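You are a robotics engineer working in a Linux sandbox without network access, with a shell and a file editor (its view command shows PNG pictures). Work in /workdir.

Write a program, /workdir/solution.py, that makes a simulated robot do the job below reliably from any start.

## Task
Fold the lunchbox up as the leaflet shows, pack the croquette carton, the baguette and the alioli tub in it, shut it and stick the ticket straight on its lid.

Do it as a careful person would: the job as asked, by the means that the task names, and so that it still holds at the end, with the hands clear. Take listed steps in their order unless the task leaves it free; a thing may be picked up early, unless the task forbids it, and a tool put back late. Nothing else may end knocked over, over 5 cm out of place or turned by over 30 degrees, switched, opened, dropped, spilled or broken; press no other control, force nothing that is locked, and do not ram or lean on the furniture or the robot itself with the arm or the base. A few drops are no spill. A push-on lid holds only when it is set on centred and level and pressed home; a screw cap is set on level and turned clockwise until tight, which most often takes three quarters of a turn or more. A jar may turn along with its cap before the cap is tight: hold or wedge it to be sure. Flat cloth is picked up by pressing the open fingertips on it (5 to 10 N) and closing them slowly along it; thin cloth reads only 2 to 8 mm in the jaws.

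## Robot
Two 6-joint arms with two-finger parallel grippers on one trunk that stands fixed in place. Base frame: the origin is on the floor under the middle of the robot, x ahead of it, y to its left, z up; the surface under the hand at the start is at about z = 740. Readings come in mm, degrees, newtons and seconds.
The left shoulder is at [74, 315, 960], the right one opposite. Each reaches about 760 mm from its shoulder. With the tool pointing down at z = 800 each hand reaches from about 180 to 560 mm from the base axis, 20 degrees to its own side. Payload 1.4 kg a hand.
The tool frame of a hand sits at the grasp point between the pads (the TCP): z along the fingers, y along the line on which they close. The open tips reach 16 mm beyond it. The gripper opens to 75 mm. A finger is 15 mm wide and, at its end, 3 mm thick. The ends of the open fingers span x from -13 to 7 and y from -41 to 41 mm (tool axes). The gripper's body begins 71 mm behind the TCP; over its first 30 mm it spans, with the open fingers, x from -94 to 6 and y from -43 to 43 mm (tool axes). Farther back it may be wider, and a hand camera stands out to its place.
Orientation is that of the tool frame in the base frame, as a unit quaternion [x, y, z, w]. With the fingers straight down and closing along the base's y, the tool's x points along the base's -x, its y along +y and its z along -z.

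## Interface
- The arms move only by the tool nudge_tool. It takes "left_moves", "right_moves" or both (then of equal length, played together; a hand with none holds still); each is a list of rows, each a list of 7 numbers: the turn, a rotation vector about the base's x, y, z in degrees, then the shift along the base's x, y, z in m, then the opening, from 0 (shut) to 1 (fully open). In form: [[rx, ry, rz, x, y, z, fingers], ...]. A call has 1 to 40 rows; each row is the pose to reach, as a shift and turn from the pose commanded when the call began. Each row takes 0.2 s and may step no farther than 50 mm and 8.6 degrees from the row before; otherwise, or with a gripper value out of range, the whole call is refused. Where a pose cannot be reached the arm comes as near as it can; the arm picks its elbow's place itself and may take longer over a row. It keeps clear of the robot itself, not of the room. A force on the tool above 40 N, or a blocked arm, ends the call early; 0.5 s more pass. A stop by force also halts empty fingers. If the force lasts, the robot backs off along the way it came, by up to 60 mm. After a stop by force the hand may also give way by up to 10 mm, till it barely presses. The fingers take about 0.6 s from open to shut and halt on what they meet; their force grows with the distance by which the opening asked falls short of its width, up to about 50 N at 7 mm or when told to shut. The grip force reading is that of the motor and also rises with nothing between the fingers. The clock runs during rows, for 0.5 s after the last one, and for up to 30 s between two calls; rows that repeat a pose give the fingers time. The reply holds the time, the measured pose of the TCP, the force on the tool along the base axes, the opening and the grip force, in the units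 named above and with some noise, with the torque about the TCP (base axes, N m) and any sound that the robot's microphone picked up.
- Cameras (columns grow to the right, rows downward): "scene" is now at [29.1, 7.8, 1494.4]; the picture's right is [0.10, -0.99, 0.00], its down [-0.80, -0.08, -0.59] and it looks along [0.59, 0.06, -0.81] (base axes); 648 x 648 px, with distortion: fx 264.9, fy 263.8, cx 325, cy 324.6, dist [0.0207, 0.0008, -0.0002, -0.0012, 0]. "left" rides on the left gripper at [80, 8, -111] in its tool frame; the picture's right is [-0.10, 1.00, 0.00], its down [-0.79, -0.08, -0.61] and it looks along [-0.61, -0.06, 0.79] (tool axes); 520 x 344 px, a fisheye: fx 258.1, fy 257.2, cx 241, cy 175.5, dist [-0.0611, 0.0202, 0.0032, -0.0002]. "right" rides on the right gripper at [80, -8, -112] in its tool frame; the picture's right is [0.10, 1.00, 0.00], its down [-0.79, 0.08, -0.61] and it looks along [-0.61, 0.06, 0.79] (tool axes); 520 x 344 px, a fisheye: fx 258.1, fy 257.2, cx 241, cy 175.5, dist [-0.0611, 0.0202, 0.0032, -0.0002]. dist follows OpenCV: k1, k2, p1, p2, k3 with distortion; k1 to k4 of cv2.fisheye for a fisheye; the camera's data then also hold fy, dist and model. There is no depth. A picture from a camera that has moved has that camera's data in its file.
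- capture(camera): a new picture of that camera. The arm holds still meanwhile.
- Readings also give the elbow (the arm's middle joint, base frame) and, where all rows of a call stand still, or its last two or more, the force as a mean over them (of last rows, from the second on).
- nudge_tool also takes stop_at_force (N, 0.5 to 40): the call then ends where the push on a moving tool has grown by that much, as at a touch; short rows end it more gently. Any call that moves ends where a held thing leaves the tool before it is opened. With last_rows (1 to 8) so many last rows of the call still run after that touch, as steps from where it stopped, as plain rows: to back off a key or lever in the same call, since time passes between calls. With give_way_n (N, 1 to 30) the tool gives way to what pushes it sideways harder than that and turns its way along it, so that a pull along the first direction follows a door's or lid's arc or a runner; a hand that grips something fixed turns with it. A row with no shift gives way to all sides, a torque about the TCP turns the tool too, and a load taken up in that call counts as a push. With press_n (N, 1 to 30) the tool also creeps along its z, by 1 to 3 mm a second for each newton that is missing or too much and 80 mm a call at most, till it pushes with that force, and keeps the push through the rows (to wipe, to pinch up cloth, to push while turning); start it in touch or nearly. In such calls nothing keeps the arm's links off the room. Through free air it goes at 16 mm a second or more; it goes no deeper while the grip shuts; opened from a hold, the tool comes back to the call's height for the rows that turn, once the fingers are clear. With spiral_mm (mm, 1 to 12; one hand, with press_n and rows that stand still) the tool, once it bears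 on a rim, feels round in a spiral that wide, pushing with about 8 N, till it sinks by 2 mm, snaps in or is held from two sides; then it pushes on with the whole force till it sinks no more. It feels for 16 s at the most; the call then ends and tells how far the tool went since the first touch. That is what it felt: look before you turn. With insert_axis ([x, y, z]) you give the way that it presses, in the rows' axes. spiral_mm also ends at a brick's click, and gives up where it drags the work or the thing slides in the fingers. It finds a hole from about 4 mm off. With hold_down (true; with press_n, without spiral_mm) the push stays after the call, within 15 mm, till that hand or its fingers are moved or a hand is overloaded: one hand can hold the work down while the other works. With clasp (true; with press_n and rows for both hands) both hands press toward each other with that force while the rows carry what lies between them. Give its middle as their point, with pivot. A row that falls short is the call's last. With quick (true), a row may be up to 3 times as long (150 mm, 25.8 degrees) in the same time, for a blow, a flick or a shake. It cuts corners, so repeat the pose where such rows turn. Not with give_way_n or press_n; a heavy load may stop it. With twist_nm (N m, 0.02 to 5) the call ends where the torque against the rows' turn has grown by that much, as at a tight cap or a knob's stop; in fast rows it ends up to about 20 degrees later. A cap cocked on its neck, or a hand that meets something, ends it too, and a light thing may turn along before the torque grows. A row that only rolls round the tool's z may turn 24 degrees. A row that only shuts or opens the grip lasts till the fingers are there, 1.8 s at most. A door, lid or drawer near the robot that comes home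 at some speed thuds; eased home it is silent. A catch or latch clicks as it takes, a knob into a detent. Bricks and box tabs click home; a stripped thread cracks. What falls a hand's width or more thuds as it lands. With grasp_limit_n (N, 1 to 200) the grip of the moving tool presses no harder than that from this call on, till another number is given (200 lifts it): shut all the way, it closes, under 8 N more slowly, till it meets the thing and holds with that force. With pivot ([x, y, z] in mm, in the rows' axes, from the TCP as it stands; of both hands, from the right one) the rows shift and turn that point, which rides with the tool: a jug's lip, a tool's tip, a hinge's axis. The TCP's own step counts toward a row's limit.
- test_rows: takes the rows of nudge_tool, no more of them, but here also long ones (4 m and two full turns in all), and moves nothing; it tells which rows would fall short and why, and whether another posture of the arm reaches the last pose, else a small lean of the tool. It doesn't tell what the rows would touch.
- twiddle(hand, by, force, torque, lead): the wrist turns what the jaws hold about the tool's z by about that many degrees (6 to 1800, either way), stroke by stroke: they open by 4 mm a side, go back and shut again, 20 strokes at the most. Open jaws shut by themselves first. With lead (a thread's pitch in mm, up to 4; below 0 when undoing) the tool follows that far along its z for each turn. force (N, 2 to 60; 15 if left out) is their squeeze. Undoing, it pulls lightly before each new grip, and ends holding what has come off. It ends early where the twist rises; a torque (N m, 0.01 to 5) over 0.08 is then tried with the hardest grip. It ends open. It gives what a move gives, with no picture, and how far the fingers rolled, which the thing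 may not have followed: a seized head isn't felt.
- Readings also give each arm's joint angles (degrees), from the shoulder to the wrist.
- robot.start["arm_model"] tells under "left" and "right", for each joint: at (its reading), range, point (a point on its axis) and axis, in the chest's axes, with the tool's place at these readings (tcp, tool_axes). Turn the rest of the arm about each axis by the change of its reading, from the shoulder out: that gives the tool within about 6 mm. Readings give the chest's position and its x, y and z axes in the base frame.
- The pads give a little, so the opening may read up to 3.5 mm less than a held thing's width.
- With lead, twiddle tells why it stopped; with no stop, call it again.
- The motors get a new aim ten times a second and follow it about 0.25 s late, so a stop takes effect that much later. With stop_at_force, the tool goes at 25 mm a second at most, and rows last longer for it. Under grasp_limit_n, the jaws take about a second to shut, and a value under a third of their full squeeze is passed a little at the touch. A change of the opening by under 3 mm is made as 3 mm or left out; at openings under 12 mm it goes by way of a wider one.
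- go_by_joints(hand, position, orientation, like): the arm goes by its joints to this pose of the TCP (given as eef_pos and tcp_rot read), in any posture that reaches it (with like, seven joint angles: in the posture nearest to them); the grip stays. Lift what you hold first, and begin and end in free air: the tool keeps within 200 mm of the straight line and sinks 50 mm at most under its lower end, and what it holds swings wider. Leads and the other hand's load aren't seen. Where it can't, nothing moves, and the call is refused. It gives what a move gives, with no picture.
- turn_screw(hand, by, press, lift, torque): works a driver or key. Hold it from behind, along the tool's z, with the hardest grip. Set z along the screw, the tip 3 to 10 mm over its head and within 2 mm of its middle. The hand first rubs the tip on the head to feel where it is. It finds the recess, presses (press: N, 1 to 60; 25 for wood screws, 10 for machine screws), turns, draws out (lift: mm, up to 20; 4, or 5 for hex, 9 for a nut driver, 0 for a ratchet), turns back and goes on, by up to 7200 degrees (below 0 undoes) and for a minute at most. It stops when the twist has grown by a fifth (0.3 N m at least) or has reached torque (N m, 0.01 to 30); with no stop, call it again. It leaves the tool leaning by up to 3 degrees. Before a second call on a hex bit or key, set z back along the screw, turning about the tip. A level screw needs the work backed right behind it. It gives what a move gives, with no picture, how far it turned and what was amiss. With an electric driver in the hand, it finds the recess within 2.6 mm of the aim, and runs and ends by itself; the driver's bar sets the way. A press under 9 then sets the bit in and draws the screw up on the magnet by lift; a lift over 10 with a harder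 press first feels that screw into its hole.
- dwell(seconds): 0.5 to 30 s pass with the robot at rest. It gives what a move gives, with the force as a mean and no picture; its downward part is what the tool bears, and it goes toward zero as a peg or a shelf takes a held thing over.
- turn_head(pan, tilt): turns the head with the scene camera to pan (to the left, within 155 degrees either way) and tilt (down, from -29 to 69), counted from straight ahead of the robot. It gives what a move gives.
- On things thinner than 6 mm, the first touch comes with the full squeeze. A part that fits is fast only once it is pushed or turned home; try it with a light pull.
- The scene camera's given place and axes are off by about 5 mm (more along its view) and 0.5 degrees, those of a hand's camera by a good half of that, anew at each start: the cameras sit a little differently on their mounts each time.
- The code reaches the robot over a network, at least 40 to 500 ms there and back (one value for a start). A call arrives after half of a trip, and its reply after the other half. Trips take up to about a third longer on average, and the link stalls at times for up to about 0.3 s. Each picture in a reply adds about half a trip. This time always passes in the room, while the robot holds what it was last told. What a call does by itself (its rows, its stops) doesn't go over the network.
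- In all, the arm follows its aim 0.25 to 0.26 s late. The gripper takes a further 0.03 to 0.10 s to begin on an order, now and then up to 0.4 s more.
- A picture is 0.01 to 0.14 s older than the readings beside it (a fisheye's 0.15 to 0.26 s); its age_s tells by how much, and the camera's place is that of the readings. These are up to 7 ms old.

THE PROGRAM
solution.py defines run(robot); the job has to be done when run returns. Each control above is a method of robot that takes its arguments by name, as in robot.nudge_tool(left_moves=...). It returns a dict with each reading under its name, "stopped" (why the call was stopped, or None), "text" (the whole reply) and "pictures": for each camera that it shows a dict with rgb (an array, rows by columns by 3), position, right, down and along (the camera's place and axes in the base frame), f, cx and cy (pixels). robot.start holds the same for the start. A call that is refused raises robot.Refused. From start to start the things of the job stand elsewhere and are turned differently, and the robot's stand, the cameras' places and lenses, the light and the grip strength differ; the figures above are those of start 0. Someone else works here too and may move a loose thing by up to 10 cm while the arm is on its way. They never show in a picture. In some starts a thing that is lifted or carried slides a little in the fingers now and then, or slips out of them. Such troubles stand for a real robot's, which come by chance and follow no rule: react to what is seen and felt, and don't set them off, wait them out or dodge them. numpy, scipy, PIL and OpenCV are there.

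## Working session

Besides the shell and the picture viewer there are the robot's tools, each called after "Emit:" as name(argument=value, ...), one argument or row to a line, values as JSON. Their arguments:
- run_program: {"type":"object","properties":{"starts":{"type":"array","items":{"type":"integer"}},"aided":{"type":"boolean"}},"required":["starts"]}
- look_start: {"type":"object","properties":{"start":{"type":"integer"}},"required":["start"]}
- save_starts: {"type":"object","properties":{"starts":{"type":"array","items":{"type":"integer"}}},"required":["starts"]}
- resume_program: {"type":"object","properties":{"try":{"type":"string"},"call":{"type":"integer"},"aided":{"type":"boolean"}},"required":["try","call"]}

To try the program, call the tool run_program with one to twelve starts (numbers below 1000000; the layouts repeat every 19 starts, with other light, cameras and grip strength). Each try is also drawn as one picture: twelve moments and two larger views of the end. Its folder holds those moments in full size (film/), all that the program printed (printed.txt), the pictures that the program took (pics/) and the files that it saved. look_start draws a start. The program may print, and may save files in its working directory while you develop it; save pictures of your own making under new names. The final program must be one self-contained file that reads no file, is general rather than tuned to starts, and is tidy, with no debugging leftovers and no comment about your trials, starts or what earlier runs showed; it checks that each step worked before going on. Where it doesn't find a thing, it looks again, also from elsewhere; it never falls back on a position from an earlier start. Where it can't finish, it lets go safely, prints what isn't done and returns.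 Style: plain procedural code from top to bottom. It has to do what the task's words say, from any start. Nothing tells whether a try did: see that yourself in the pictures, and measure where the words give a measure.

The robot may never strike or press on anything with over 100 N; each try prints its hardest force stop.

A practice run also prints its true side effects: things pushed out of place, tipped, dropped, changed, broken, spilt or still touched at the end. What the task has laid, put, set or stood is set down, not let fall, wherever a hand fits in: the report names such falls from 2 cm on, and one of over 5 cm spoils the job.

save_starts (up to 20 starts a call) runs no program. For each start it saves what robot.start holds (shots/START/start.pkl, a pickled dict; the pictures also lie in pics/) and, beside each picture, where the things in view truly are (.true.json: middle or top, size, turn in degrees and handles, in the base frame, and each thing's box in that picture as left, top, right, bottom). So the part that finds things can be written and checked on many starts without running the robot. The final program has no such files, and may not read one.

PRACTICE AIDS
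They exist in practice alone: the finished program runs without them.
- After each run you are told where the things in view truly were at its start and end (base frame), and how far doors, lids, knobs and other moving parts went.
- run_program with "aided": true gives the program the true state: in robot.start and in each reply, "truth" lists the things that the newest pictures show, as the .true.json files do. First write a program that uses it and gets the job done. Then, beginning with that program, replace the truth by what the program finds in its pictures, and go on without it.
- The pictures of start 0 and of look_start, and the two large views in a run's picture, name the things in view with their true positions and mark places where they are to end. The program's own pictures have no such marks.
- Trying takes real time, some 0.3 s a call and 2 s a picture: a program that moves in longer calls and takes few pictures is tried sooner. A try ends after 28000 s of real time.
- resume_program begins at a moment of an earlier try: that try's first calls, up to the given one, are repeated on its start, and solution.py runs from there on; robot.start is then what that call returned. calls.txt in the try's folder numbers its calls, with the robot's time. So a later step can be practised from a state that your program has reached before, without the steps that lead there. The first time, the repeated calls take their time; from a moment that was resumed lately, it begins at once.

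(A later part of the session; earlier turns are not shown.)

```bash
cd /workdir && cat src/d_tray.py
```

```text
# ---------------------------------------------------------------- folding the tray
# A crease springs back by almost half, so ears are folded right over, and walls are held until the sides lock them.

WALL_SPRING = 0.006
LATCHED_FOLDS = {"outer": 90, "top": 93, "inner": 87, "front ear": 90, "back ear": 90}


def clear_height():
    """How high the fingertips pass over the lunchbox, which may tip back once its front wall is up."""
    return 170 if fold("front") > 30 else 120


def land(hand, p, R, height=110, approach=12 * UP):
    go(hand, hover(hand, p + height * UP, R, 75), way(p + approach, R, speed=120))
    settle(hand)
    go(hand, way(p, speed=15))


def anchor(hand, u, v, swing, tilt, press):
    """Holds the lunchbox down with the fingertips."""
    R, place = held(180, swing, tilt), (u, v, 3.7 + 4 * sin(swing))
    go(hand, hover(hand, at(u, v, clear_height()), R, 10), squeeze=200)
    look()
    go(hand, way(at(*place) + 12 * UP, R, speed=120), way(at(*place), speed=20), way(force=-press * UP, rows=3))
    S["folds"].pop("base", None)
    probe("anchored", hand)


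def hold_base(hand, out=58):
    if S["anchor"] != hand:
        if S["anchor"]:
            stand_by(hand)
        if S["anchor"] or in_box(goal_pose(OTHER[hand])[0])[1] * SIDE[hand] > -75:
            stand_by(OTHER[hand])
        anchor(hand, 20, SIDE[hand] * out, 10, -SIDE[hand] * 15, 14)
        S["anchor"] = hand


def stand_by(hand, swing=10):
    if S["anchor"] == hand:
        S["anchor"] = None
    if goal_pose(hand)[0][2] < TABLE + 100:
        lift(hand, clear_height())
    go(hand, hover(hand, at(-30, SIDE[hand] * 180, 165), held(180, swing)))


def grip_card(hand):
    go(hand, way(gap=0, rows=5), squeeze=200)
    probe("gripped", hand)
    require(0.9 < gap_of(hand) < 7, "the " + hand + " hand missed the card")


def slide_spot(hand):
    """Where a fingertip slides the lunchbox. The farther out that is, the better the box turns with the hands."""
    v = SIDE[hand] * (135 if fold(hand + " outer") < 12 and fold(hand + " top") < 12 else 70)
    if max(fold("left back ear"), fold("right back ear")) > 30:
        return -10 if fold("front") < 30 else 10, v
    u = np.clip((325 - S["box"][0] + v * sin(S["box"][2])) / cos(S["box"][2]), 0, 105)
    return max(u, 80) if u > 48 else u, v


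def slide_box(x, leeway=1.0):
    """Slides the lunchbox under a fingertip of each hand until it lies about square, so far ahead."""
    def over(hand, height, force=(0, 0, 0), **options):
        return dict(hover(hand, at(*spots[hand], height), held(180, swing, -SIDE[hand] * 6), 0), force=vec(*force), **options)

    goal = vec(x, 0, 0) + S["station"]
    for _ in range(5):
        if np.all(np.abs(S["box"] - goal) < leeway * vec(10, 16, 5)):
            return
        swing = 0 if fold("back") < 10 else 14 if fold("back") < 50 else 25
        spots = {hand: slide_spot(hand) for hand in HANDS}
        if S["anchor"]:
            stand_by(OTHER[S["anchor"]])
            lift(S["anchor"], clear_height())
        move({hand: [over(hand, clear_height())] for hand in HANDS}, 200)
        look()
        move({hand: [over(hand, 14, speed=120), over(hand, 3, speed=15), over(hand, 3, -6 * UP, rows=3)] for hand in HANDS})
        S["anchor"] = None
        S["folds"].pop("base", None)
        spots = {hand: in_box(tip_pose(hand)[0])[:2] for hand in HANDS}
        start, pulls = S["box"], {}
        ways = {hand: [] for hand in HANDS}
        for k in (0.25, 0.5, 0.75, 1):
            S["box"] = start + (goal - start) * k
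            for hand in HANDS:
                pulls[hand] = 1.8 * unit(over(hand, 3)["p"] - tip_pose(hand)[0])
                ways[hand].append(over(hand, 3, pulls[hand] - 6 * UP, speed=50))
        for _ in range(3):
            move({hand: w + w[-1:] for hand, w in ways.items()})
            for hand in HANDS:
                pulls[hand] = pulls[hand] + np.clip(0.15 * (goal_pose(hand)[0] - tip_pose(hand)[0]), -2, 2) * (1, 1, 0)
                ways[hand] = [over(hand, 3, pulls[hand] - 6 * UP)]
        probe("slid", *HANDS)
        move({hand: [over(hand, 3, -5 * UP, rows=2), over(hand, 18, speed=50), over(hand, clear_height())] for hand in HANDS})
        look(leeway=120)
    require(np.all(np.abs(S["box"] - goal) < (leeway + 0.5) * vec(10, 16, 5)), "the lunchbox would not slide into place")


def find_edge(hand, w):
    """Lands beside a flat flap and slides the fingertip along the table against its edge."""
    inward = along(0, -SIDE[hand], 0)
    land(hand, w["p"] - 10 * inward, w["R"])
    push = 7 * inward - 2 * UP
    brace(OTHER[hand], goal_pose(OTHER[hand])[0], -2 * inward - (22 + S[OTHER[hand]]["force"][2]) * UP)
    go(hand, way(force=-3 * UP, rows=2), way(w["p"], force=push, speed=20), way(force=push, rows=2))
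    probe("edge", hand)


def get_under_edge(hand, w):
    """Lets the flap that was lifted by its edge spring back, and takes the fingertip down beside it again."""
    outward = along(0, SIDE[hand], 0)
    p = w["p"] + 14 * outward
    go(hand, way(goal_pose(hand)[0] + 12 * UP + 10 * outward), way(p + 50 * UP, w["R"]), way(p + 8 * UP, speed=80), way(p, speed=20))


def fingertip(hand, u, out, height, push=0.0, press=0.0, gap=75, lean=6, swing=0, finger=1, **options):
    """A way for the outer (1) or inner (-1) fingertip, so far out on the hand's own side of the box."""
    s = SIDE[hand]
    R, lever = held(180, swing, -s * lean), finger * s * gap / 2
    return way(at(u, s * out, height) - lever * R[:, 1], R, gap, along(0, -s * push, -press), lever=lever, **options)


def fold_back_ear(hand):
    def on_ear(angle, radius, push=0.0, below=0.0, speed=35, **options):
        S["folds"][hand + " back ear"] = angle
        off = 3.0 * (angle > 80)
        height = radius * sin(angle) - 2 * off * min(0, cos(angle)) - below
        return fingertip(hand, 88, 99.8 + radius * cos(angle) + off * sin(angle), height, push, speed=speed, **options)

    slide_box(325)
    go(hand, hover(hand, at(0, SIDE[hand] * 190, 150), held(180), 75))
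    anchor(OTHER[hand], 85, -SIDE[hand] * 63, 0, SIDE[hand] * 8, 18)
    if fold(hand + " back ear") < 12:
        find_edge(hand, on_ear(0, 54.7))
        go(hand, *[on_ear(angle, 56.7, push, speed=100) for angle, push in ((10, 7), (25, 7), (40, 6.5), (52, 5.5))])
        probe("lifted", hand)
    get_under_edge(hand, on_ear(17, 57, below=14))
    go(hand, *[on_ear(angle, 57, push, 14) for angle, push in ((19, 2), (26, 4), (38, 3.5), (50, 2.5), (65, 1.5), (80, 1))])
    probe("up", hand)
    go(hand, on_ear(100, 42, 0.5, gap=60, lean=12), on_ear(125, 40, 0.5, press=0.5, gap=40, lean=20),
       on_ear(150, 40, 0.5, press=2, gap=30, lean=26), on_ear(175, 40, press=7, gap=25, lean=28))
    probe("flat", hand)
    go(hand, on_ear(140, 40, gap=30, lean=24), way(on_ear(103, 90, gap=40, lean=15)["p"], speed=100))
    S["folds"][hand + " back ear"] = 92
    lift(OTHER[hand])
    look(hand + " back ear", leeway=120)


def on_back_ear(hand, angle, press=0.0, moment=0.0, **options):
    """A way for the hand that holds its back ear, with the back wall at that angle."""
    S["folds"]["back"] = angle
    p = at(61.5 + 33 * cos(angle) - 30 * sin(angle), SIDE[hand] * 99.3, 1.5 + 33 * sin(angle) + 30 * cos(angle))
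    return way(p, held(180, angle - S[hand]["lag"]), None, -press * UP, along(0, -moment, 0), **options)


def grip_back_ear(hand, lag):
    S[hand]["lag"] = lag
    w = on_back_ear(hand, fold("back"), speed=60)
    go(hand, hover(hand, w["p"] - 90 * w["R"][:, 2], w["R"], 45), way(w["p"] - 40 * w["R"][:, 2], w["R"]))
    settle(hand)
    go(hand, w)
    grip_card(hand)


def spring(angle):
    """The moment with which a wall's crease resists while it is first folded that far."""
    return WALL_SPRING * (angle - max(0.36 * angle, 0.55 * (angle - 8)))


def raise_back_wall(hand, top, press=3.0):
    angles = np.linspace(fold("back"), top, 2 + int(abs(top - fold("back")) / 8))[1:]
    go(hand, *[on_back_ear(hand, angle, press, spring(angle), speed=70) for angle in angles])
    S["folds"].pop("base", None)
    probe("raised", hand)


def leave_back_ear(hand):
    go(hand, way(gap=30, rows=3), way(goal_pose(hand)[0] + along(-20, 0, 45)), hover(hand, at(-35, SIDE[hand] * 150, 170), held(180, 25)))


def lower_back_wall(hand):
    """Eases the back wall down to where it rests; let go from higher up, the lid would tip the box back."""
    go(hand, *[on_back_ear(hand, angle, 2, WALL_SPRING * (angle - 40), speed=70) for angle in np.arange(38, fold("back"), 11)[::-1]])
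    leave_back_ear(hand)
    look("back")


def crease_back_wall():
    slide_box(325)
    stand_by("left", 25)
    grip_back_ear("right", 4)
    raise_back_wall("right", 58)
    grip_back_ear("left", 36)
    S["box"] = vec(400, 0, 0) + S["station"]
    move({hand: [on_back_ear(hand, 58, 2, 0.1, speed=70)] for hand in HANDS})
    probe("carried", "left")
    leave_back_ear("right")
    raise_back_wall("left", 90)
    lower_back_wall("left")


def pinch_front_wall():
    """One left fingertip stands by the crease, the other presses on the wall's edge, and the hand tips over the first."""
    def standing(tilt, width, gap=None, **options):
        turn = swing * max(0, tilt - 10) / (top - 10)
        R = held(90, turn, -tilt)
        return way(foot - width / 2 * R[:, 1] + 4 * sin(turn) * UP, R, gap, -19 * UP, lever=width / 2, **options)

    rest = fold("front")
    inset, flat = 7 + 63 * (1 - cos(rest)), rest < 5
    foot = at(inset - 61.5, 84, 3)
    start, top, swing = (-1.5, 24, 0) if flat else (0.5, 38, 10 if rest < 15 else 24)
    w = standing(start, 75, rows=4)
    land("left", w["p"], w["R"], min(110, goal_pose("left")[0][2] - TABLE), along(7 - inset, 0, 12 + 63 * sin(rest)))
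    go("left", w)
    go("left", standing(start, 70 if rest < 30 else 60, 0, rows=6), squeeze=12 if flat else 8)
    probe("pinched", "left")
    require(gap_of("left") > (50 if rest < 30 else 8), "the fingers missed the front wall's edge")
    width, (p, R) = gap_of("left") + 2, tip_pose("left")
    foot[:2] += 0.7 * (p + width / 2 * R[:, 1] - foot)[:2]
    tilts = [tilt for tilt in (-0.5, 0.5, 1.5, 3, 5, 7.5, *np.arange(11, top, 4.5), top) if flat or tilt >= 5]
    for low, high, squeeze in ((-5, 13, 12 if flat else 8), (13, 25, 8), (25, 90, 6)):
        ways = [standing(tilt, min(gap_of("left") + 2, width - inset * (1 - cos(tilt + rest + 8) / cos(rest + 8))))
                for tilt in tilts if low < tilt <= high]
        if ways:
            go("left", *ways, squeeze=squeeze)
            probe("tipped", "left")
    if rest > 30 or rest > 15 and gap_of("left") < 48:
        go("left", standing(top, 12, rows=5), squeeze=12)
        for squeeze in (18, 26, 34):
            if squeeze == 18 or gap_of("left") > 10:
                go("left", standing(top + 3, 12, rows=4), squeeze=squeeze)
        probe("over", "left")
        go("left", standing(30, 40, 40, speed=60), standing(8, 65, 65, speed=60), squeeze=200)
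        S["folds"]["front"] = 70
    elif gap_of("left") > (48 if rest > 15 else 54):
        S["folds"]["front"] = 8 if flat else 20 if rest < 15 else 36
    relax("left")
    p = tip_pose("left")[0]
    go("left", way(p + 3 * UP, gap=75, rows=3), way(p + along(-3, 0, 27), held(90, 5, 10), speed=80),
       way(above(p, 45 + 45 * sin(fold("front")))), squeeze=200)


def crease_front_wall():
    """Raises the front wall pinch by pinch, until the closing fingers can fold it right over."""
    for _ in range(8):
        slide_box(400, 1.6)
        if fold("front") > 30:
            hold_base("right", 80)
        else:
            stand_by("right")
        pinch_front_wall()
        rest = fold("front")
        look(*["front"] * int(rest > 30))
        if rest < 30:
            S["folds"]["front"] = rest
        if fold("front") > 60:
            return


def fold_front_ear(hand):
    s = SIDE[hand]
    R = held(180 - 80 * s, 10)

    def on_ear(angle, radius, gap, behind=20):
        S["folds"][hand + " front ear"] = max(0, angle)
        wall = -61.5 - 60 * cos(fold("front")) * np.interp(angle, (10, 120), (1, 0.2))
        p = at(wall + radius * sin(angle) - 8 * cos(angle) - gap / 2, s * (99.8 + radius * cos(angle) + behind),
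               np.interp(angle, (20, 80), (63 * sin(fold("front")) - 15, 45)))
        return way(p, R, gap, 1.5 * along(cos(angle), -s * sin(angle), 0), speed=45)

    slide_box(368, 1.6)
    hold_base(OTHER[hand])
    p = on_ear(-25, 30, 0)["p"]
    go(hand, hover(hand, p + 82 * UP, R, 0), way(p + 37 * UP, R))
    settle(hand)
    go(hand, way(p, speed=60), on_ear(10, 30, 0), on_ear(35, 30, 22), on_ear(60, 30, 40),
       on_ear(90, 30, 48, 17), on_ear(120, 30, 48, 12), on_ear(140, 38, 44, 6))
    probe("swept", hand)
    p = at(-60, s * 72, 45)
    go(hand, way(p + along(6, 0, 0), gap=26, rows=2), way(p, gap=0, rows=5), squeeze=25)
    probe("clamped", hand)
    S["folds"][hand + " front ear"] = 88
    go(hand, way(p + along(8, 0, 0), gap=38, rows=3), way(p + along(10, s * 10, 35), speed=80),
       way(p + along(10, s * 60, 70), held(180 - 50 * s, 10)), squeeze=200)
    look(hand + " front ear", "front")


def on_side(hand, outer, curl, length, push=0.0, press=0.0, u=0, below=0.0, speed=45, **options):
    """A way for a fingertip so far along the inner wall, which is curled by so much against the outer wall."""
    S["folds"].update({hand + " outer": outer, hand + " top": curl / 2, hand + " inner": curl / 2})
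    lengths, angles = vec(63.1, 6.8, length, 1.5), outer + vec(0, curl / 2, curl, curl - 90)
    return fingertip(hand, u, 103.2 + lengths @ cos(angles), 1.5 + lengths @ sin(angles) - below, push, press, speed=speed, **options)


def crease_side(hand):
    def on_wall(*place, **options):
        return on_side(hand, *place, u=-4, **options)

    slide_box(368, 2)
    hold_base(OTHER[hand])
    go(hand, hover(hand, at(-4, SIDE[hand] * 210, 140), held(180), 75))
    if fold(hand + " outer") + curl_of(hand) < 14:
        find_edge(hand, on_wall(0, 0, 59.2))
        go(hand, *[on_wall(outer, curl, 60, push + S["attempt"]) for outer, curl, push in (
            (2, 8, 7), (4, 18, 7.5), (6, 30, 7.5), (8, 40, 7), (9, 50, 6), (10, 58, 5))])
        probe("lifted", hand)
        brace(OTHER[hand], at(0, 0, 0))
    get_under_edge(hand, on_wall(0, 17, 61.2, below=15))
    go(hand, *[on_wall(outer, curl, 61.2, push, below=15, lean=lean) for outer, curl, push, lean in (
        (0, 20, 2, 6), (1, 30, 3.5, 8), (5, 42, 3.5, 12), (12, 48, 3.5, 16), (22, 50, 3, 16), (35, 50, 3, 12), (50, 46, 2.5, 6))])
    probe("up", hand)
    go(hand, on_wall(64, 44, 45, 2), on_wall(76, 44, 42, 2))
    probe("up", hand)
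    go(hand, on_wall(55, 30, 50, speed=100), on_wall(38, 20, 61, speed=100), way(on_wall(38, 20, 61)["p"] + along(0, SIDE[hand] * 10, 50)))
    look(hand + " outer", hand + " top")


def hold_walls():
    """The right hand stands the back wall up; the left palm presses the front ear down, and its fingers clamp both left ears."""
    def on_front_ear(angle, press=0.0, height=0.0, **options):
        S["folds"]["front"] = angle
        R, wall = held(180, 51), turned(S["box"][2]) @ rot([0, angle - 90, 0])
        palm, force = R @ (PALM - TIP), wall @ vec(0.2 * press, 0, -press)
        return way(at(-61.5, 99.8, 1.5 + height) + wall @ vec(18, 0, 60) - palm, R, None, force, cross(palm, force) / 1000, **options)

    slide_box(372, 2)
    stand_by("right", 30)
    stand_by("left", 30)
    look("back", "front")
    for _ in range(2):
        if fold("back") - fold("base") < 28:
            S["folds"]["back"] = max(0, fold("back") - fold("base"))
            grip_back_ear("right", fold("back") - 4)
            raise_back_wall("right", 48)
            lower_back_wall("right")
    grip_back_ear("right", 36)
    raise_back_wall("right", 89, 6)
    w = on_front_ear(fold("front"), height=10)
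    go("left", hover("left", w["p"] + along(-20, 0, 95), w["R"], 30), way(w["p"] + along(-10, 0, 55), w["R"]))
    look("front")
    rest = fold("front")
    w = on_front_ear(rest, height=10, speed=60)
    settle("left")
    go("left", w)
    settle("left")
    go("left", on_front_ear(rest, 3, speed=15), *[on_front_ear(angle, 7, speed=12) for angle in np.linspace(rest, 90, 4)],
       on_front_ear(90, 7, rows=3))
    go("left", dict(on_front_ear(90, 7, rows=5), gap=0), squeeze=200)
    probe("tight", "left")
    require(0.9 < gap_of("left") < 7, "the left hand missed the ears")
    S["box"] = vec(398 + S["station"][0], 0, 0)
    move({"left": [on_front_ear(90, 1, speed=40), on_front_ear(90, 5, rows=3)], "right": [on_back_ear("right", 89, 1, speed=40)]})
    probe("carried", *HANDS)
    leave_back_ear("right")


def astride_side(hand, outer, curl, length, push, press, gap, lean=0, **options):
    swing = np.interp(curl, (140, 165), (42, 48))
    return on_side(hand, outer, curl, length, push, press, 20, gap=gap, lean=lean, swing=swing, finger=-1, **options)


# The stages of rolling a side: outer fold, curl, the fingertip's place on the inner wall, push, press, gap and lean.
ROLL = [(55, 20, 28, 1, 0, 0, 18), (72, 28, 30, 1.5, 0, 0, 14), (88, 40, 32, 2, 1, 20, 8), (90, 65, 33, 1, 2, 45, 3),
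        (90, 90, 34, 0, 3, 60, 0), (90, 115, 35, 0, 4, 54, 0), (90, 140, 36, 0, 4, 38, 0), (90, 150, 44, 0, 3, 36, 0),
        (90, 158, 52, 0, 3, 32, 0)]


def roll_side(hand):
    """Stands the outer wall up and rolls the inner wall over the ears."""
    look(hand + " outer", hand + " top", hand + " inner")
    outer, curl = fold(hand + " outer"), curl_of(hand)
    w = astride_side(hand, outer, curl, 26, 0, 0, 0, 18)
    p = w["p"] + along(0, SIDE[hand] * 42, 0)
    go(hand, hover(hand, p + 70 * UP, w["R"], 0), way(p, w["R"], speed=100))
    settle(hand)
    for outer, least, *rest in ROLL:
        follow(hand, astride_side(hand, outer, max(curl, least), *rest))
        probe("roll %d" % least, hand)


def latched(hand):
    return fold(hand + " outer") > 74 and curl_of(hand) > 145


def latch_side(hand):
    """Squeezes the rolled side flat, presses it down with the palm until its tabs click home, and tells whether it holds."""
    def pressing(press, gap):
        return way(gap=gap, force=-press * UP, torque=cross(w["R"] @ (PALM - TIP), -press * UP) / 1000, rows=4)

    w, clicks = dict(astride_side(hand, 90, 180, 48, 0, 1, 10, rows=3), gap=0), S["clicks"]
    go(hand, *[astride_side(hand, 90, curl, 50, 0, 2, gap, rows=2) for curl, gap in ((164, 26), (170, 20), (175, 15), (180, 10))],
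       squeeze=200)
    for _ in range(4):
        go(hand, w, way(force=-UP, rows=2))
        probe("squeezed", hand)
        if gap_of(hand) < 11:
            break
        go(hand, pressing(3, gap_of(hand) + 4))
    flat = 5 < gap_of(hand) < 14
    if flat:
        go(hand, dict(pressing(4, 0), p=w["p"] - 4 * UP), pressing(14, 0), squeeze=8)
    probe("pressed", hand)
    for press in (16, 20, 24):
        if flat and (press == 16 or S["clicks"] == clicks):
            go(hand, pressing(press, 0), pressing(press, 13))
            probe("eased", hand)
            go(hand, dict(pressing(12, 13), rows=1), pressing(12, 0), pressing(press, 0), squeeze=22)
            probe("pressed", hand)
    relax(hand)
    go(hand, way(gap=30, rows=3), way(w["p"] + along(-25, 0, 75)), squeeze=200)
    look(hand + " outer", hand + " inner")
    if not latched(hand):
        return False
    p = at(-12, SIDE[hand] * 97.5, 68)
    go(hand, way(p + 20 * UP, held(180, 22), 0), way(p + 5 * UP))
    settle(hand)
    go(hand, way(p, speed=15), way(force=-12 * UP, rows=2), way(force=-28 * UP, rows=4))
    probe("tip press", hand)
    go(hand, way(rows=3), way(p + along(-15, 0, 40), held(180, 25)))
    look(hand + " outer")
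    return latched(hand)


def let_go(hand, gap, *shifts):
    relax(hand)
    p = tip_pose(hand)[0]
    go(hand, way(gap=gap, rows=3), *[way(p + along(*shift), speed=100) for shift in shifts], squeeze=200)


def hold_right_side():
    p = at(-5, -99.8, 30)
    go("right", hover("right", p + along(-10, 0, 70), held(180, 30), 38), way(p, speed=60), way(gap=0, rows=4),
       way(force=-6 * UP, rows=2), squeeze=30)


def close_side(hand):
    """Rolls and latches a side, up to three times while the other hand keeps its hold."""
    for _ in range(3):
        roll_side(hand)
        if latch_side(hand):
            final = {hand + " " + name: angle for name, angle in LATCHED_FOLDS.items()}
            S["folds"].update(final, base=0, front=89, back=89)
            S["locked"] += [*final, "base", "front", "back"]
            return
        print("the " + hand + " side sprang open")
        stand_by(hand, 30)


def close_right_side():
    hold_walls()
    close_side("right")


def close_left_side():
    hold_right_side()
    if goal_pose("left")[0][2] < TABLE + 60:
        let_go("left", 30, (-15, 0, 40), (-25, 0, 100))
    stand_by("left", 30)
    close_side("left")
    let_go("right", 38, (-10, 0, 80))
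    move({hand: [hover(hand, at(-60, SIDE[hand] * 200, 200), held(180, 20))] for hand in HANDS})
    look()
```

```bash
cd /workdir && cat src/c_sight.py src/g_ticket.py; cat dev.py | head -150
```

```text
# ---------------------------------------------------------------- seeing

def project(view, points, pose=None):
    p, R = pose or view["pose"]
    x, y, z = ((points - p) @ R).T
    k = view["dist"]
    if view["model"] == "fisheye":
        r = np.hypot(x, y) + 1e-9
        angle = np.arctan2(r, z)
        scale = angle * np.polyval([*k[::-1], 1], angle ** 2) / r
        x, y = x * scale, y * scale
    else:
        x, y = x / np.maximum(z, 1), y / np.maximum(z, 1)
        r2 = x * x + y * y
        scale = np.polyval([k[4], k[1], k[0], 1], np.minimum(r2, 4)) + 2 * k[2] * y + 2 * k[3] * x
        x, y = x * scale + k[3] * r2, y * scale + k[2] * r2
    return np.c_[view["f"] * x + view["cx"], view["fy"] * y + view["cy"]]


def camera_pose(view, calibration=None):
    camera = view["camera"]
    c = S[camera]["calibration"] if calibration is None else calibration
    if camera == "scene":
        return view["position"] + view["axes"] @ c[3:], view["axes"] @ rot(c[:3])
    (p, R), (shift, turn) = true_chain(camera, view["q"], c)[:2], S[camera]["mount"]
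    return p + R @ (shift - TIP + c[9:12]), R @ rot(c[6:9]) @ turn


def block(low, high, count=4):
    return np.stack(np.meshgrid(*np.linspace(low, high, count).T), -1).reshape(-1, 3)


def hand_shapes(gap):
    """Clouds of points in the tool's frame for the two fingers, their rail, the wrist, the camera's stalk and the camera."""
    half, rail = gap / 2, max(45, gap / 2 + 18)
    finger = np.concatenate([block((max(z - 19, -80), half, z), (7, half + min(8 - 0.3 * z, 24), z), 2) for z in np.linspace(-70, 16, 15)])
    return [finger, finger * [1, -1, 1], block((-96, -rail, -100), (7, rail, -69)), block((-76, -32, -240), (-12, 32, -85)),
            block((-10, -10, -132), (75, 10, -108)), block((70, -26, -136), (106, 26, -100))]


def robot_parts(camera):
    """Clouds of points whose hulls cover the robot."""
    parts = []
    for hand in HANDS:
        p, R, joints, axes = true_chain(hand, S[hand]["q"])
        parts += [(shape - TIP) @ R.T + p for shape in hand_shapes(gap_of(hand))[:3 if hand == camera else 6]]
        arm = [*joints[1:3], joints[2] + 60 * unit(cross(joints[3] - joints[2], axes[2])), *joints[3:5]]
        if hand != camera:
            parts += [np.concatenate([block(q - 33, q + 33, 2) for q in np.linspace(a, b, 5)]) for a, b in zip(arm, arm[1:])]
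    return parts + [block((-100, y, 850), (160, y + 100, 868)) for y in range(-500, 500, 100)]


def snap(camera):
    """A picture, with its camera's pose, how light and how card-coloured it is, and what the robot hides."""
    view = dict(S["robot"].capture(camera=camera)["pictures"][camera], camera=camera, q=S[camera].get("q"))
    view["axes"] = camera_axes(view)
    view["pose"] = eye, axes = camera_pose(view)
    red, green, blue = np.log(cv2.GaussianBlur(view["rgb"].astype(np.float32), (0, 0), 0.7) + 3).transpose(2, 0, 1)
    hidden = cv2.morphologyEx(np.uint8(view["rgb"].max(2) < 20), cv2.MORPH_OPEN, np.ones((5, 5)))
    for part in robot_parts(camera):
        part = part[unit(part - eye) @ axes[:, 2] > 0.2]
        if len(part) > 2:
            cv2.fillConvexPoly(hidden, cv2.convexHull(np.int32(project(view, part).round())), 1)
    tone, margin = green - blue - 0.45 * (red - green), 9 if camera in HANDS else 3
    return dict(view, light=green, white=blue, tone=tone, crust=tone + 0.15 * green, hidden=cv2.dilate(hidden, np.ones((margin, margin))))


def sample(image, pixels, outside=0.0):
    return map_coordinates(image, [pixels[..., 1], pixels[..., 0]], order=int(image.dtype != np.uint8), cval=outside)


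def plan_view(view, key, low, high, height, step):
    """The picture laid on a level plane, its rows along x and its columns along y, and where it is clear."""
    x, y = np.meshgrid(np.arange(low[0], high[0], step), np.arange(low[1], high[1], step), indexing="ij")
    pixels = project(view, np.c_[x.ravel(), y.ravel(), np.full(x.size, TABLE + height)]).reshape(*x.shape, 2)
    return sample(view[key], pixels), 1 - sample(view["hidden"], pixels, 1).astype(np.float32)


def find_steps(view, key, pixels, normals, reach, least, either=False):
    """For each pixel, how far along its normal the picture falls off, and whether it does so clearly."""
    offsets = np.arange(-reach - 3, reach + 3.1, 0.5)
    line = pixels[:, None] + offsets[:, None] * normals[:, None]
    beside = (normals[:, ::-1] * [1, -1])[:, None]
    profile = sum(sample(view[key], line + k * beside) for k in (-1, 0, 1)) / 3
    clear = sample(view["hidden"], line, 1) == 0
    fall = (profile[:, :-6] - profile[:, 6:]) * (clear[:, :-6] & clear[:, 6:])
    fall, offsets = np.abs(fall) if either else fall, offsets[3:-3]
    best = np.argmax((np.minimum(fall, 2 * least + 0.2 * fall) * np.exp(-0.35 * (offsets / reach) ** 2))[:, 3:-3], 1) + 3
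    near = np.take_along_axis(fall, best[:, None] + np.arange(-3, 4), 1)
    weights = np.maximum(near - 0.6 * near[:, 3:4], 0) + 1e-9
    shown = clear[:, clear.shape[1] // 2]
    return offsets[best] + 0.5 * weights @ np.arange(-3, 4) / weights.sum(1), (near[:, 3] > least) & shown, shown


def picture_normals(view, points, tangents, outward, pose=None):
    pixels = project(view, points, pose)
    normals = unit(project(view, points + tangents, pose) - pixels)[:, ::-1] * [1, -1]
    return pixels, normals * np.sign(((project(view, points + outward, pose) - pixels) * normals).sum(1))[:, None]


def match_box(view, pose, frames, reach):
    """Pairs the rims that stand out against the background with the steps in colour near them."""
    points = box_rims(frames)
    outward = np.concatenate([o @ R.T for (_, o), (R, _) in zip(RIMS, frames)])
    faces = np.concatenate([np.tile(R[:, 2], (len(o), 1)) for (_, o), (R, _) in zip(RIMS, frames)])
    tangents = cross(faces, outward)
    away = unit(cross(unit(points - pose[0]), tangents))
    away *= np.sign((away * outward).sum(1))[:, None]
    thickness = 1.5 * faces * np.clip(5 * (faces * away).sum(1), -1, 1)[:, None]
    free = (points - pose[0]) @ pose[1][:, 2] > 30
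    for beyond in (2.5, 7):
        free &= first_hit(frames, pose[0], points + beyond * away - pose[0])[1] < 0
    index = np.flatnonzero(free)
    pixels, normals = picture_normals(view, (points + thickness)[index], tangents[index], away[index], pose)
    offsets, found, shown = find_steps(view, "tone", pixels, normals, reach, 0.045)
    return dict(index=index[found], thickness=thickness[index[found]], normals=normals[found],
                pixels=(pixels + (offsets[:, None] + 0.25) * normals)[found], shown=shown.sum())


def box_errors(view, pose, points, match):
    return ((project(view, points[match["index"]] + match["thickness"], pose) - match["pixels"]) * match["normals"]).sum(1)


def improve(errors, x, spread, scale):
    """Two robust least-squares steps for unknowns x that are thought to lie within spread of zero."""
    for _ in range(2):
        e = errors(x)
        J = np.array([(errors(x + d) - e) / 0.01 for d in 0.01 * np.eye(len(x))])
        weighted = J * 0.15 / (scale ** 2 + e ** 2)
        x = x - np.linalg.solve(weighted @ J.T + np.diag(spread ** -2.0), weighted @ e + x / spread ** 2)
    return x


def search_box(view, reach, turn):
    """How well and where, so far and so much turned from its last place, the box as it is folded fits the card's colour best."""
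    step, best = 5, (0, S["box"])
    low = S["box"][:2] - reach
    tone, clear = plan_view(view, "tone", low - (220, 300), low + 2 * reach + (400, 300), 0, step)
    tone = np.clip(tone, 0.1, 0.24) * clear
    cells = np.stack(np.meshgrid(np.arange(-220, 400, step), np.arange(-300, 300, step), 0, indexing="ij"), -1)[:, :, 0]
    rays = (cells + above(S["box"], 0) - view["pose"][0]).reshape(-1, 3)
    for yaw in S["box"][2] + np.arange(-turn, turn + 1, 3):
        frames = panel_frames(vec(*S["box"][:2], yaw), S["folds"])
        inside = np.float32(first_hit(frames, view["pose"][0], rays)[1] >= 0).reshape(cells.shape[:2])
        score = 0
        for sign, band in ((1, inside - cv2.erode(inside, np.ones((15, 15)))), (-1, cv2.dilate(inside, np.ones((9, 9))) - inside)):
            count = cv2.matchTemplate(clear, band, cv2.TM_CCORR)
            score = score + sign * cv2.matchTemplate(tone, band, cv2.TM_CCORR) / (count + 1) - (count < 0.5 * band.sum())
        if score.max() > best[0]:
            best = (score.max(), vec(*(low + step * np.array(np.unravel_index(score.argmax(), score.shape))), yaw))
    return best


def calibrate_scene():
    """Finds the flat blank, and by its outline how the scene camera sits."""
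    park(*HANDS)
    S["box"] = vec(350, 0, 0)
    view = snap("scene")
    box, x = search_box(view, 300, 48)[1], np.zeros(9)

    def errors(x):
        return box_errors(view, camera_pose(view, x[3:]), box_rims(panel_frames(box + x[:3], {})), match)

    for reach in (6, 4, 2, 2):
        match = match_box(view, camera_pose(view, x[3:]), panel_frames(box + x[:3], {}), reach)
        x = improve(errors, x, vec(50, 50, 10, 0.4, 0.4, 0.4, 3, 3, 8), max(0.5, reach / 6))
    S["box"], S["scene"]["calibration"] = box + x[:3], x[3:]
    require((np.abs(errors(x)) < 1).sum() > max(100, 0.6 * match["shown"]), "the flat lunchbox was not found")
    S["seen"] = (S["box"], {})


# Places from which a hand looks at the blank: ahead, to its own side, height, turn, swing and tilt.
TOUR = [(-30, 200, 200, 20, 20, 0), (-30, 120, 190, 0, 5, 0), (-40, 0, 110, 0, 0, 0), (10, -30, 130, 0, 30, 12),
        (0, 60, 120, -40, 15, 0), (70, 90, 110, 0, 0, -20), (-20, 100, 130, 0, 40, 0), (-40, 70, 100, 90, 0, 0),
        (-20, 10, 130, 90, 0, 55), (-40, 50, 130, 90, 25, -25), (20, 110, 150, 90, 42, 0), (130, 260, 170, 80, 10, 45),
        (60, 340, 170, 70, 30, 0), (-60, 280, 160, 50, 10, 0)]


def fit_arm(hand, views):
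    frames, x = panel_frames(S["box"], {}), np.zeros(18)
    points = box_rims(frames)

    def errors(x):
        return np.concatenate([box_errors(v, camera_pose(v, USUAL_CALIBRATION + x), points, m) for v, m in zip(views, matches)])

    for reach in (40, 30, 20, 12, 6, 3, 3):
        matches = [match_box(v, camera_pose(v, USUAL_CALIBRATION + x), frames, reach) for v in views]
        x = improve(errors, x, CALIBRATION_SPREAD, max(0.7, reach / 6))
    probe("arm", x.round(1), (np.abs(errors(x)) < 1).sum(), sum(m["shown"] for m in matches))
    require((np.abs(errors(x)) < 1).sum() > 0.5 * sum(m["shown"] for m in matches), "its pictures do not fit the flat lunchbox")
    S[hand].update(calibration=USUAL_CALIBRATION + x, calibrated=True)


def calibrate_arm(hand):
    """Has the hand look at the flat blank from many places, to learn where its fingertips and camera really are."""
    s, box, views = SIDE[hand], S["box"], []
    centre = vec(np.clip(box[0], 355, 400), np.clip(box[1], -50, 50), TABLE)
    for ahead, aside, height, turn, swing, tilt in TOUR:
        go(hand, way(centre + vec(ahead, s * aside, height), attitude(180 - s * turn, swing, s * tilt), speed=250), way(rows=3))
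        views.append(snap(hand))
    calibrate_scene()
    require(norm(S["box"] - box) < 2.5, "the lunchbox was moved meanwhile")
    fit_arm(hand, views)


# ---------------------------------------------------------------- the ticket

# How far a ticket that is held straight seems turned as it droops from the slanting fingers.
DROOP_TURN = -2


def at_ticket_end(back=0.0, height=0.0, lean=57, **options):
    """A way for the right hand to the end of the ticket that stands out from the feeder."""
    yaw = S["things"]["ticket"][2]
    R = attitude(yaw + 90, -22, lean)
    return way(above(S["things"]["ticket"], 75 + height) + turned(yaw) @ vec(-26, 0, 0) - back * R[:, 2], R, **options)


def take_ticket():
    find_things("ticket")
    require(norm((S["things"]["ticket"] - S["box"])[:2]) > 130, "the ticket is no longer on its feeder")
    w = at_ticket_end(30, 90, 25)
    go("right", *travel("right", w["p"], w["R"], 44), at_ticket_end(35, 20, 50), squeeze=200)
    spot("right", "ticket")
    for w in (at_ticket_end(25, 0, 52, speed=80), at_ticket_end(speed=40)):
        go("right", w)
        settle("right")
    go("right", way(gap=0, rows=5))
    probe("gripped", "right")
    S["right"]["load"] = "ticket"
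    go("right", at_ticket_end(0, 20, speed=30), at_ticket_end(-5, 38, speed=30), at_ticket_end(-5, 80, speed=30))
    probe("peeled", "right")


def dab(u, press):
    p = at(u, -20, 66.5)
    go("left", way(p + 22 * UP, held(90, 30), 18, speed=80), way(p + 5 * UP, speed=50), way(p, speed=20),
       way(force=-press * UP, rows=3), way(force=-press * UP, rows=3))
    probe("dab", "left")


def end_dab():
    go("left", way(rows=2), way(goal_pose("left")[0] + 20 * UP, speed=40))


def ticket_in_hand():
    """How far the ticket that droops from the right hand lies to the side of the fingertips, and how far it is turned."""
    view, p, level = snap("scene"), tip_pose("right")[0], rot(along(0, -34, 0))
    if find_thing(view, "ticket", S["things"]["ticket"], 20, 15)[0] > 1:
        S["right"]["load"] = None
        raise Trouble("the ticket did not come off the feeder")
    view["pose"] = (p + level @ (view["pose"][0] - p), level @ view["pose"][1])
    score, place = find_thing(view, "ticket", vec(*(p + along(20, 0, 0))[:2], S["box"][2]), 16, 25, p[2] - TABLE - 75)
    aside, turn = (above(place, 0) - p) @ turned(place[2])[:, 1], place[2] - S["box"][2] - DROOP_TURN
    return (aside, turn if abs(turn) > 3.5 else 0) if score > 0.7 else (0, 0)


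def stick_ticket():
    if not S["right"]["load"]:
        take_ticket()
    go("left", *travel("left", at(5, 120, 190), held(100, 50), 75), squeeze=200)
    go("right", way(at(-15, -20, 160), held(90, -22, 57), speed=120))
    look()
    aside, turn = ticket_in_hand()
    v = -20 - aside
    for height, u in ((130, -18), (112, -18), (100, -18), (90, -20), (80, -22), (73, -23)):
        go("right", way(at(u, v, height), held(90 - turn, -22, 57), speed=30))
        settle("right")
        probe("lower", "right")
    go("left", way(at(22, 10, 130), held(90, 30), 22))
    dab(22, 5)
    S["right"]["load"] = None
    go("right", way(goal_pose("right")[0] + along(2, 0, 6), gap=15, rows=3), way(at(-32, v, 79), speed=25),
       way(at(-50, v - 10, 79), speed=25))
    probe("back", "right")
    go("right", way(at(-45, -170, 150), held(130, -10, 30)))
    for u in (2, -18, -24):
        end_dab()
        dab(u, 6)
    end_dab()
    go("left", way(at(0, 30, 130)))
    watch_lid()


def is_stuck():
    score, place = find_thing(snap("scene"), "ticket", S["box"], 60, 30, -10)
    return score > 1 and abs(place[2] - S["box"][2]) < 10


# ================================================================ DEV
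import pickle, base64, time, traceback, copy
np.set_printoptions(precision=1, suppress=True, linewidth=220)
A=np.array
SHORT={'right front ear':'right front ear','left front ear':'left front ear','right back ear':'right back ear','left back ear':'left back ear','front wall':'front','back wall':'back','right outer wall':'right outer','left outer wall':'left outer','right wall top':'right top','left wall top':'left top','right inner wall':'right inner','left inner wall':'left inner','lid':'lid','tuck flap':'tuck','right lid wing':'right wing','left lid wing':'left wing'}
PIV={'lunchbox front wall':(-61.5,0),'lunchbox back wall':(61.5,0),'lunchbox left outer wall':(0,103.2),'lunchbox right outer wall':(0,-103.2)}
D=dict(views=[],events=[]); LOG=[]
def log(*a):
    LOG.append(' '.join(map(str,a)))
def brief(a): return ' '.join(f"{''.join(w[0] for w in k.split()).upper() if ' ' in k else k}={v:.0f}" for k,v in sorted(a.items()) if abs(v)>1.5 and not (abs(v-90)<2.5 and ('ear' in k or S['folds'].get('left inner',0)>80 and k not in('lid','tuck') and 'wing' not in k)))
def true_box(T):
    if 'lunchbox' not in T: return None
    b=T['lunchbox']; yaw=wrapped(b['yaw']+90,180)
    k=cos(b['tilt']); P=A([(0,0)]+[PIV[n] for n in PIV if n in T],float); P[:,0]=61.5+(P[:,0]-61.5)*k
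    Q=A([b['centre'][:2]]+[T[n]['pivot'][:2] for n in PIV if n in T],float)
    p,q=P-P.mean(0),Q-Q.mean(0); z=((p[:,0]-1j*p[:,1])*(q[:,0]+1j*q[:,1])).sum()+3000*np.exp(1j*np.radians(yaw))
    yaw=np.degrees(np.angle(z)); return np.r_[Q.mean(0)-turned(yaw)[:2,:2]@P.mean(0),yaw]
def gauged(x):
    a,b=S.get('gauge',(np.zeros(3),np.zeros(3)))
    return np.r_[b[:2]+turned(b[2]-a[2])[:2,:2]@(x[:2]-a[:2]),x[2]+b[2]-a[2]]
def true_state(T):
    f={SHORT[t['name'][9:]]:t['now'] for t in T.values() if 'now' in t}; x=true_box(T); things={}; more={}
    if x is not None: f['base']=float(T['lunchbox']['tilt']); x=gauged(x)
    for n in SIZES:
        if n in T: things[n]=gauged(vec(*T[n]['centre'][:2],T[n]['yaw']+90*(n=='ticket'))); more[n]=(T[n]['centre'][2]-740,T[n]['tilt'])
    return dict(box=x,folds=f,things=things,more=more)
def probe(tag,*args):
    out=['  %-9s #%d t%.0f'%(tag,S['calls'],S['last']['time'])]
    for h in args:
        if isinstance(h,str) and h in HANDS:
            p,R=tip_pose(h); g,Rg=goal_pose(h); B=turned(S['box'][2])
            out+=[h[0],in_box(p).round().astype(int),'e',(p-g)@B,'r%.0f'%norm(rotvec(R@Rg.T)),'F',(A(S['last'][h+'_contact_force'])@B).round().astype(int),'g',gap_of(h)]
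        else: out.append(h)
    if tag=='share': S['share']=args[0]; return
    if tag=='match' and S.get('inside'): S.setdefault('scores',[]).append(args[0]+args[2]); return
    if S['last'].get('truth') and 'gauge' in S and tag!='match':
        if tag.endswith('!'):
            e=dict(kind='probe',args=(tag,),before=state(),first=len(D['views']),step=S.get('step')); [snap(c) for c in ('scene',)+HANDS]; e.update(last=len(D['views']),truth=true_state(S['T']),after=e['before']); D['events'].append(e)
        t=true_state({**{t['name']:t for t in S['last']['truth']},**S['T']}); out+=['|','' if t['box'] is None else t['box']-S['box'],brief(t['folds'])]
    log(*out)
class Counting:
    def __init__(s,r): s.r=r; s.start=r.start; s.Refused=r.Refused
    def __getattr__(s,n):
        f=getattr(s.r,n)
        def g(**k):
            S['calls']+=1; r=f(**k)
            if n=='capture': S['T'].update({t['name']:t for t in r.get('truth') or []})
            else:
                S['T']={}
                for l in r['text'].split('\n'):
                    if l.startswith(('heard','stopped')) or 'out of reach' in l: log('    >> #%d'%S['calls'],l.replace(', approached as far as the arm can','')[:110],*([r[h+'_contact_force'] for h in HANDS] if 'limit' in l else []))
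            return r
        return g
_snap=snap
def snap(camera):
    v=_snap(camera)
    pic={k:v[k] for k in ('position','right','down','along','f','fy','cx','cy','dist','model')}; pic['rgb']=cv2.imencode('.png',v['rgb'],[cv2.IMWRITE_PNG_COMPRESSION,1])[1]
    D['views'].append(dict(camera=camera,pic=pic,q={h:S[h]['q'] for h in HANDS},gaps={h:gap_of(h) for h in HANDS},call=S['calls']))
    return v
def state(): return copy.deepcopy({k:v for k,v in S.items() if k not in('robot','last','T')})
def recorded(kind,real,cheat):
    def f(*args,**kw):
        if S.get('inside'): return real(*args,**kw)
        e=dict(kind=kind,args=args,before=state(),first=len(D['views']),step=S.get('step')); D['events'].append(e); S['inside']=1; t0=time.process_time(); r=None
        try:
            if kind in CHEAT or real is None:
                take(S['robot'].dwell(seconds=0.5))
                for c in ('scene',)+HANDS: snap(c)
                return cheat(true_state(S['T']),*args)
            r=real(*args,**kw); return r
        finally:
            S['inside']=0; t=true_state(S['T']); e.update(last=len(D['views']),truth=t,after=state())
            if kind in('look','survey'):
                log(' ',kind,'e%d #%d'%(len(D['events'])-1,S['calls']),S['box'],'moved',S['box']-e['before']['box'],'q%.2f'%S.get('share',0),brief(S['folds']),*(['| ERR',S['box']-t['box'],' '.join('%s%+.0f'%(k,fold(k)-v) for k,v in t['folds'].items() if abs(fold(k)-v)>3)] if kind not in CHEAT and t['box'] is not None else []),'%.1fs'%(time.process_time()-t0))
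            else:
                log(' ',kind,'e%d #%d'%(len(D['events'])-1,S['calls']),*S.pop('scores',[]),'' if r is None else A(r),*['%s%s'%(n[:3],p.round().astype(int))+('' if n not in t['things'] else ' err%s z%.0f t%.0f'%(np.r_[(p-t['things'][n])[:2],wrapped(p[2]-t['things'][n][2],180)*(n!='alioli tub')],*t['more'][n])) for n,p in S['things'].items() if n in args])
            if kind=='look' and S['packed']: log('     in box',*['%s%s y%.0f z%.0f t%.0f'%(n[:3],in_box(above(p,0))[:2].round(),wrapped(p[2]-S['box'][2]-90*(n!='ticket'),180),*t['more'][n]) for n,p in t['things'].items() if norm(in_box(above(p,0)))<130])
    return f
def cheat_look(t,*a):
    if t['box'] is not None: S['box']=t['box']
    S['folds'].update(t['folds'])
def cheat_things(t,*a):
    S['things'].update(t['things']); p=S['things']['ticket']; S['things']['feeder']=p+43*vec(cos(p[2]),sin(p[2]),0)
look=recorded('look',globals().get('look'),cheat_look); survey=recorded('survey',globals().get('survey'),cheat_look)
find_things=recorded('things',find_things,cheat_things); spot=recorded('spot',spot,cheat_things)
ticket_in_hand=recorded('inhand',ticket_in_hand,None)
_scene=calibrate_scene
def calibrate_scene():
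    _scene(); t=true_box(S['T'])
    if t is not None: S['gauge']=(t,S['box'])
    log('  scene',S['box'],t,S['scene']['calibration'])
STEPS[0]=(STEPS[0][0],calibrate_scene,*STEPS[0][2:])
_setup=setup
def setup(robot):
    if STATE: S.update(pickle.loads(base64.b64decode(STATE))); S.update(robot=Counting(robot),last=robot.start,T={}); [S[h].setdefault('load',None) for h in HANDS]; S.setdefault('doubted',np.zeros(3)); S.setdefault('fallen',None); S.setdefault('seen',(S['box'],dict(S['folds'])))
    else:
        _setup(Counting(robot)); S.update(calls=0,T={},key=str(A(S['left']['at']).round(1).tolist())+str(round(robot.start['pictures']['left']['f'],1)))
        for h,c in zip(HANDS,CALS.get(S['key'],())): S[h].update(calibration=A(c),calibrated=True)
_perform=perform; _print=print
def print(*a):
    log('!!',*a); _print('#%d'%S['calls'],*a); S['troubles']=S.get('troubles',0)+1
    if S['troubles']>MAXTROUBLE: raise SystemError('enough')
def perform(*step):
    i=[s[0] for s in STEPS].index(step[0])
    if i<FIRST: return True
    S['step']=i; S['troubles']=0; pickle.dump(state(),open('ckpt_%d.pkl'%i,'wb'))
    if i>LAST: raise SystemError('last step')
    log('=====',i,step[0],'#%d'%S['calls'],'t%.0f'%S['last']['time']); return _perform(*step)
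_run=run
def run(robot):
    try: _run(robot)
    except SystemError as e: _print('END',e,S['step'])
    except Exception: log(traceback.format_exc()); _print(traceback.format_exc()[-400:])
    finally:
        open('log.txt','w').write('\n'.join(LOG)+'\n'); pickle.dump(D,open('data.pkl','wb'))
```

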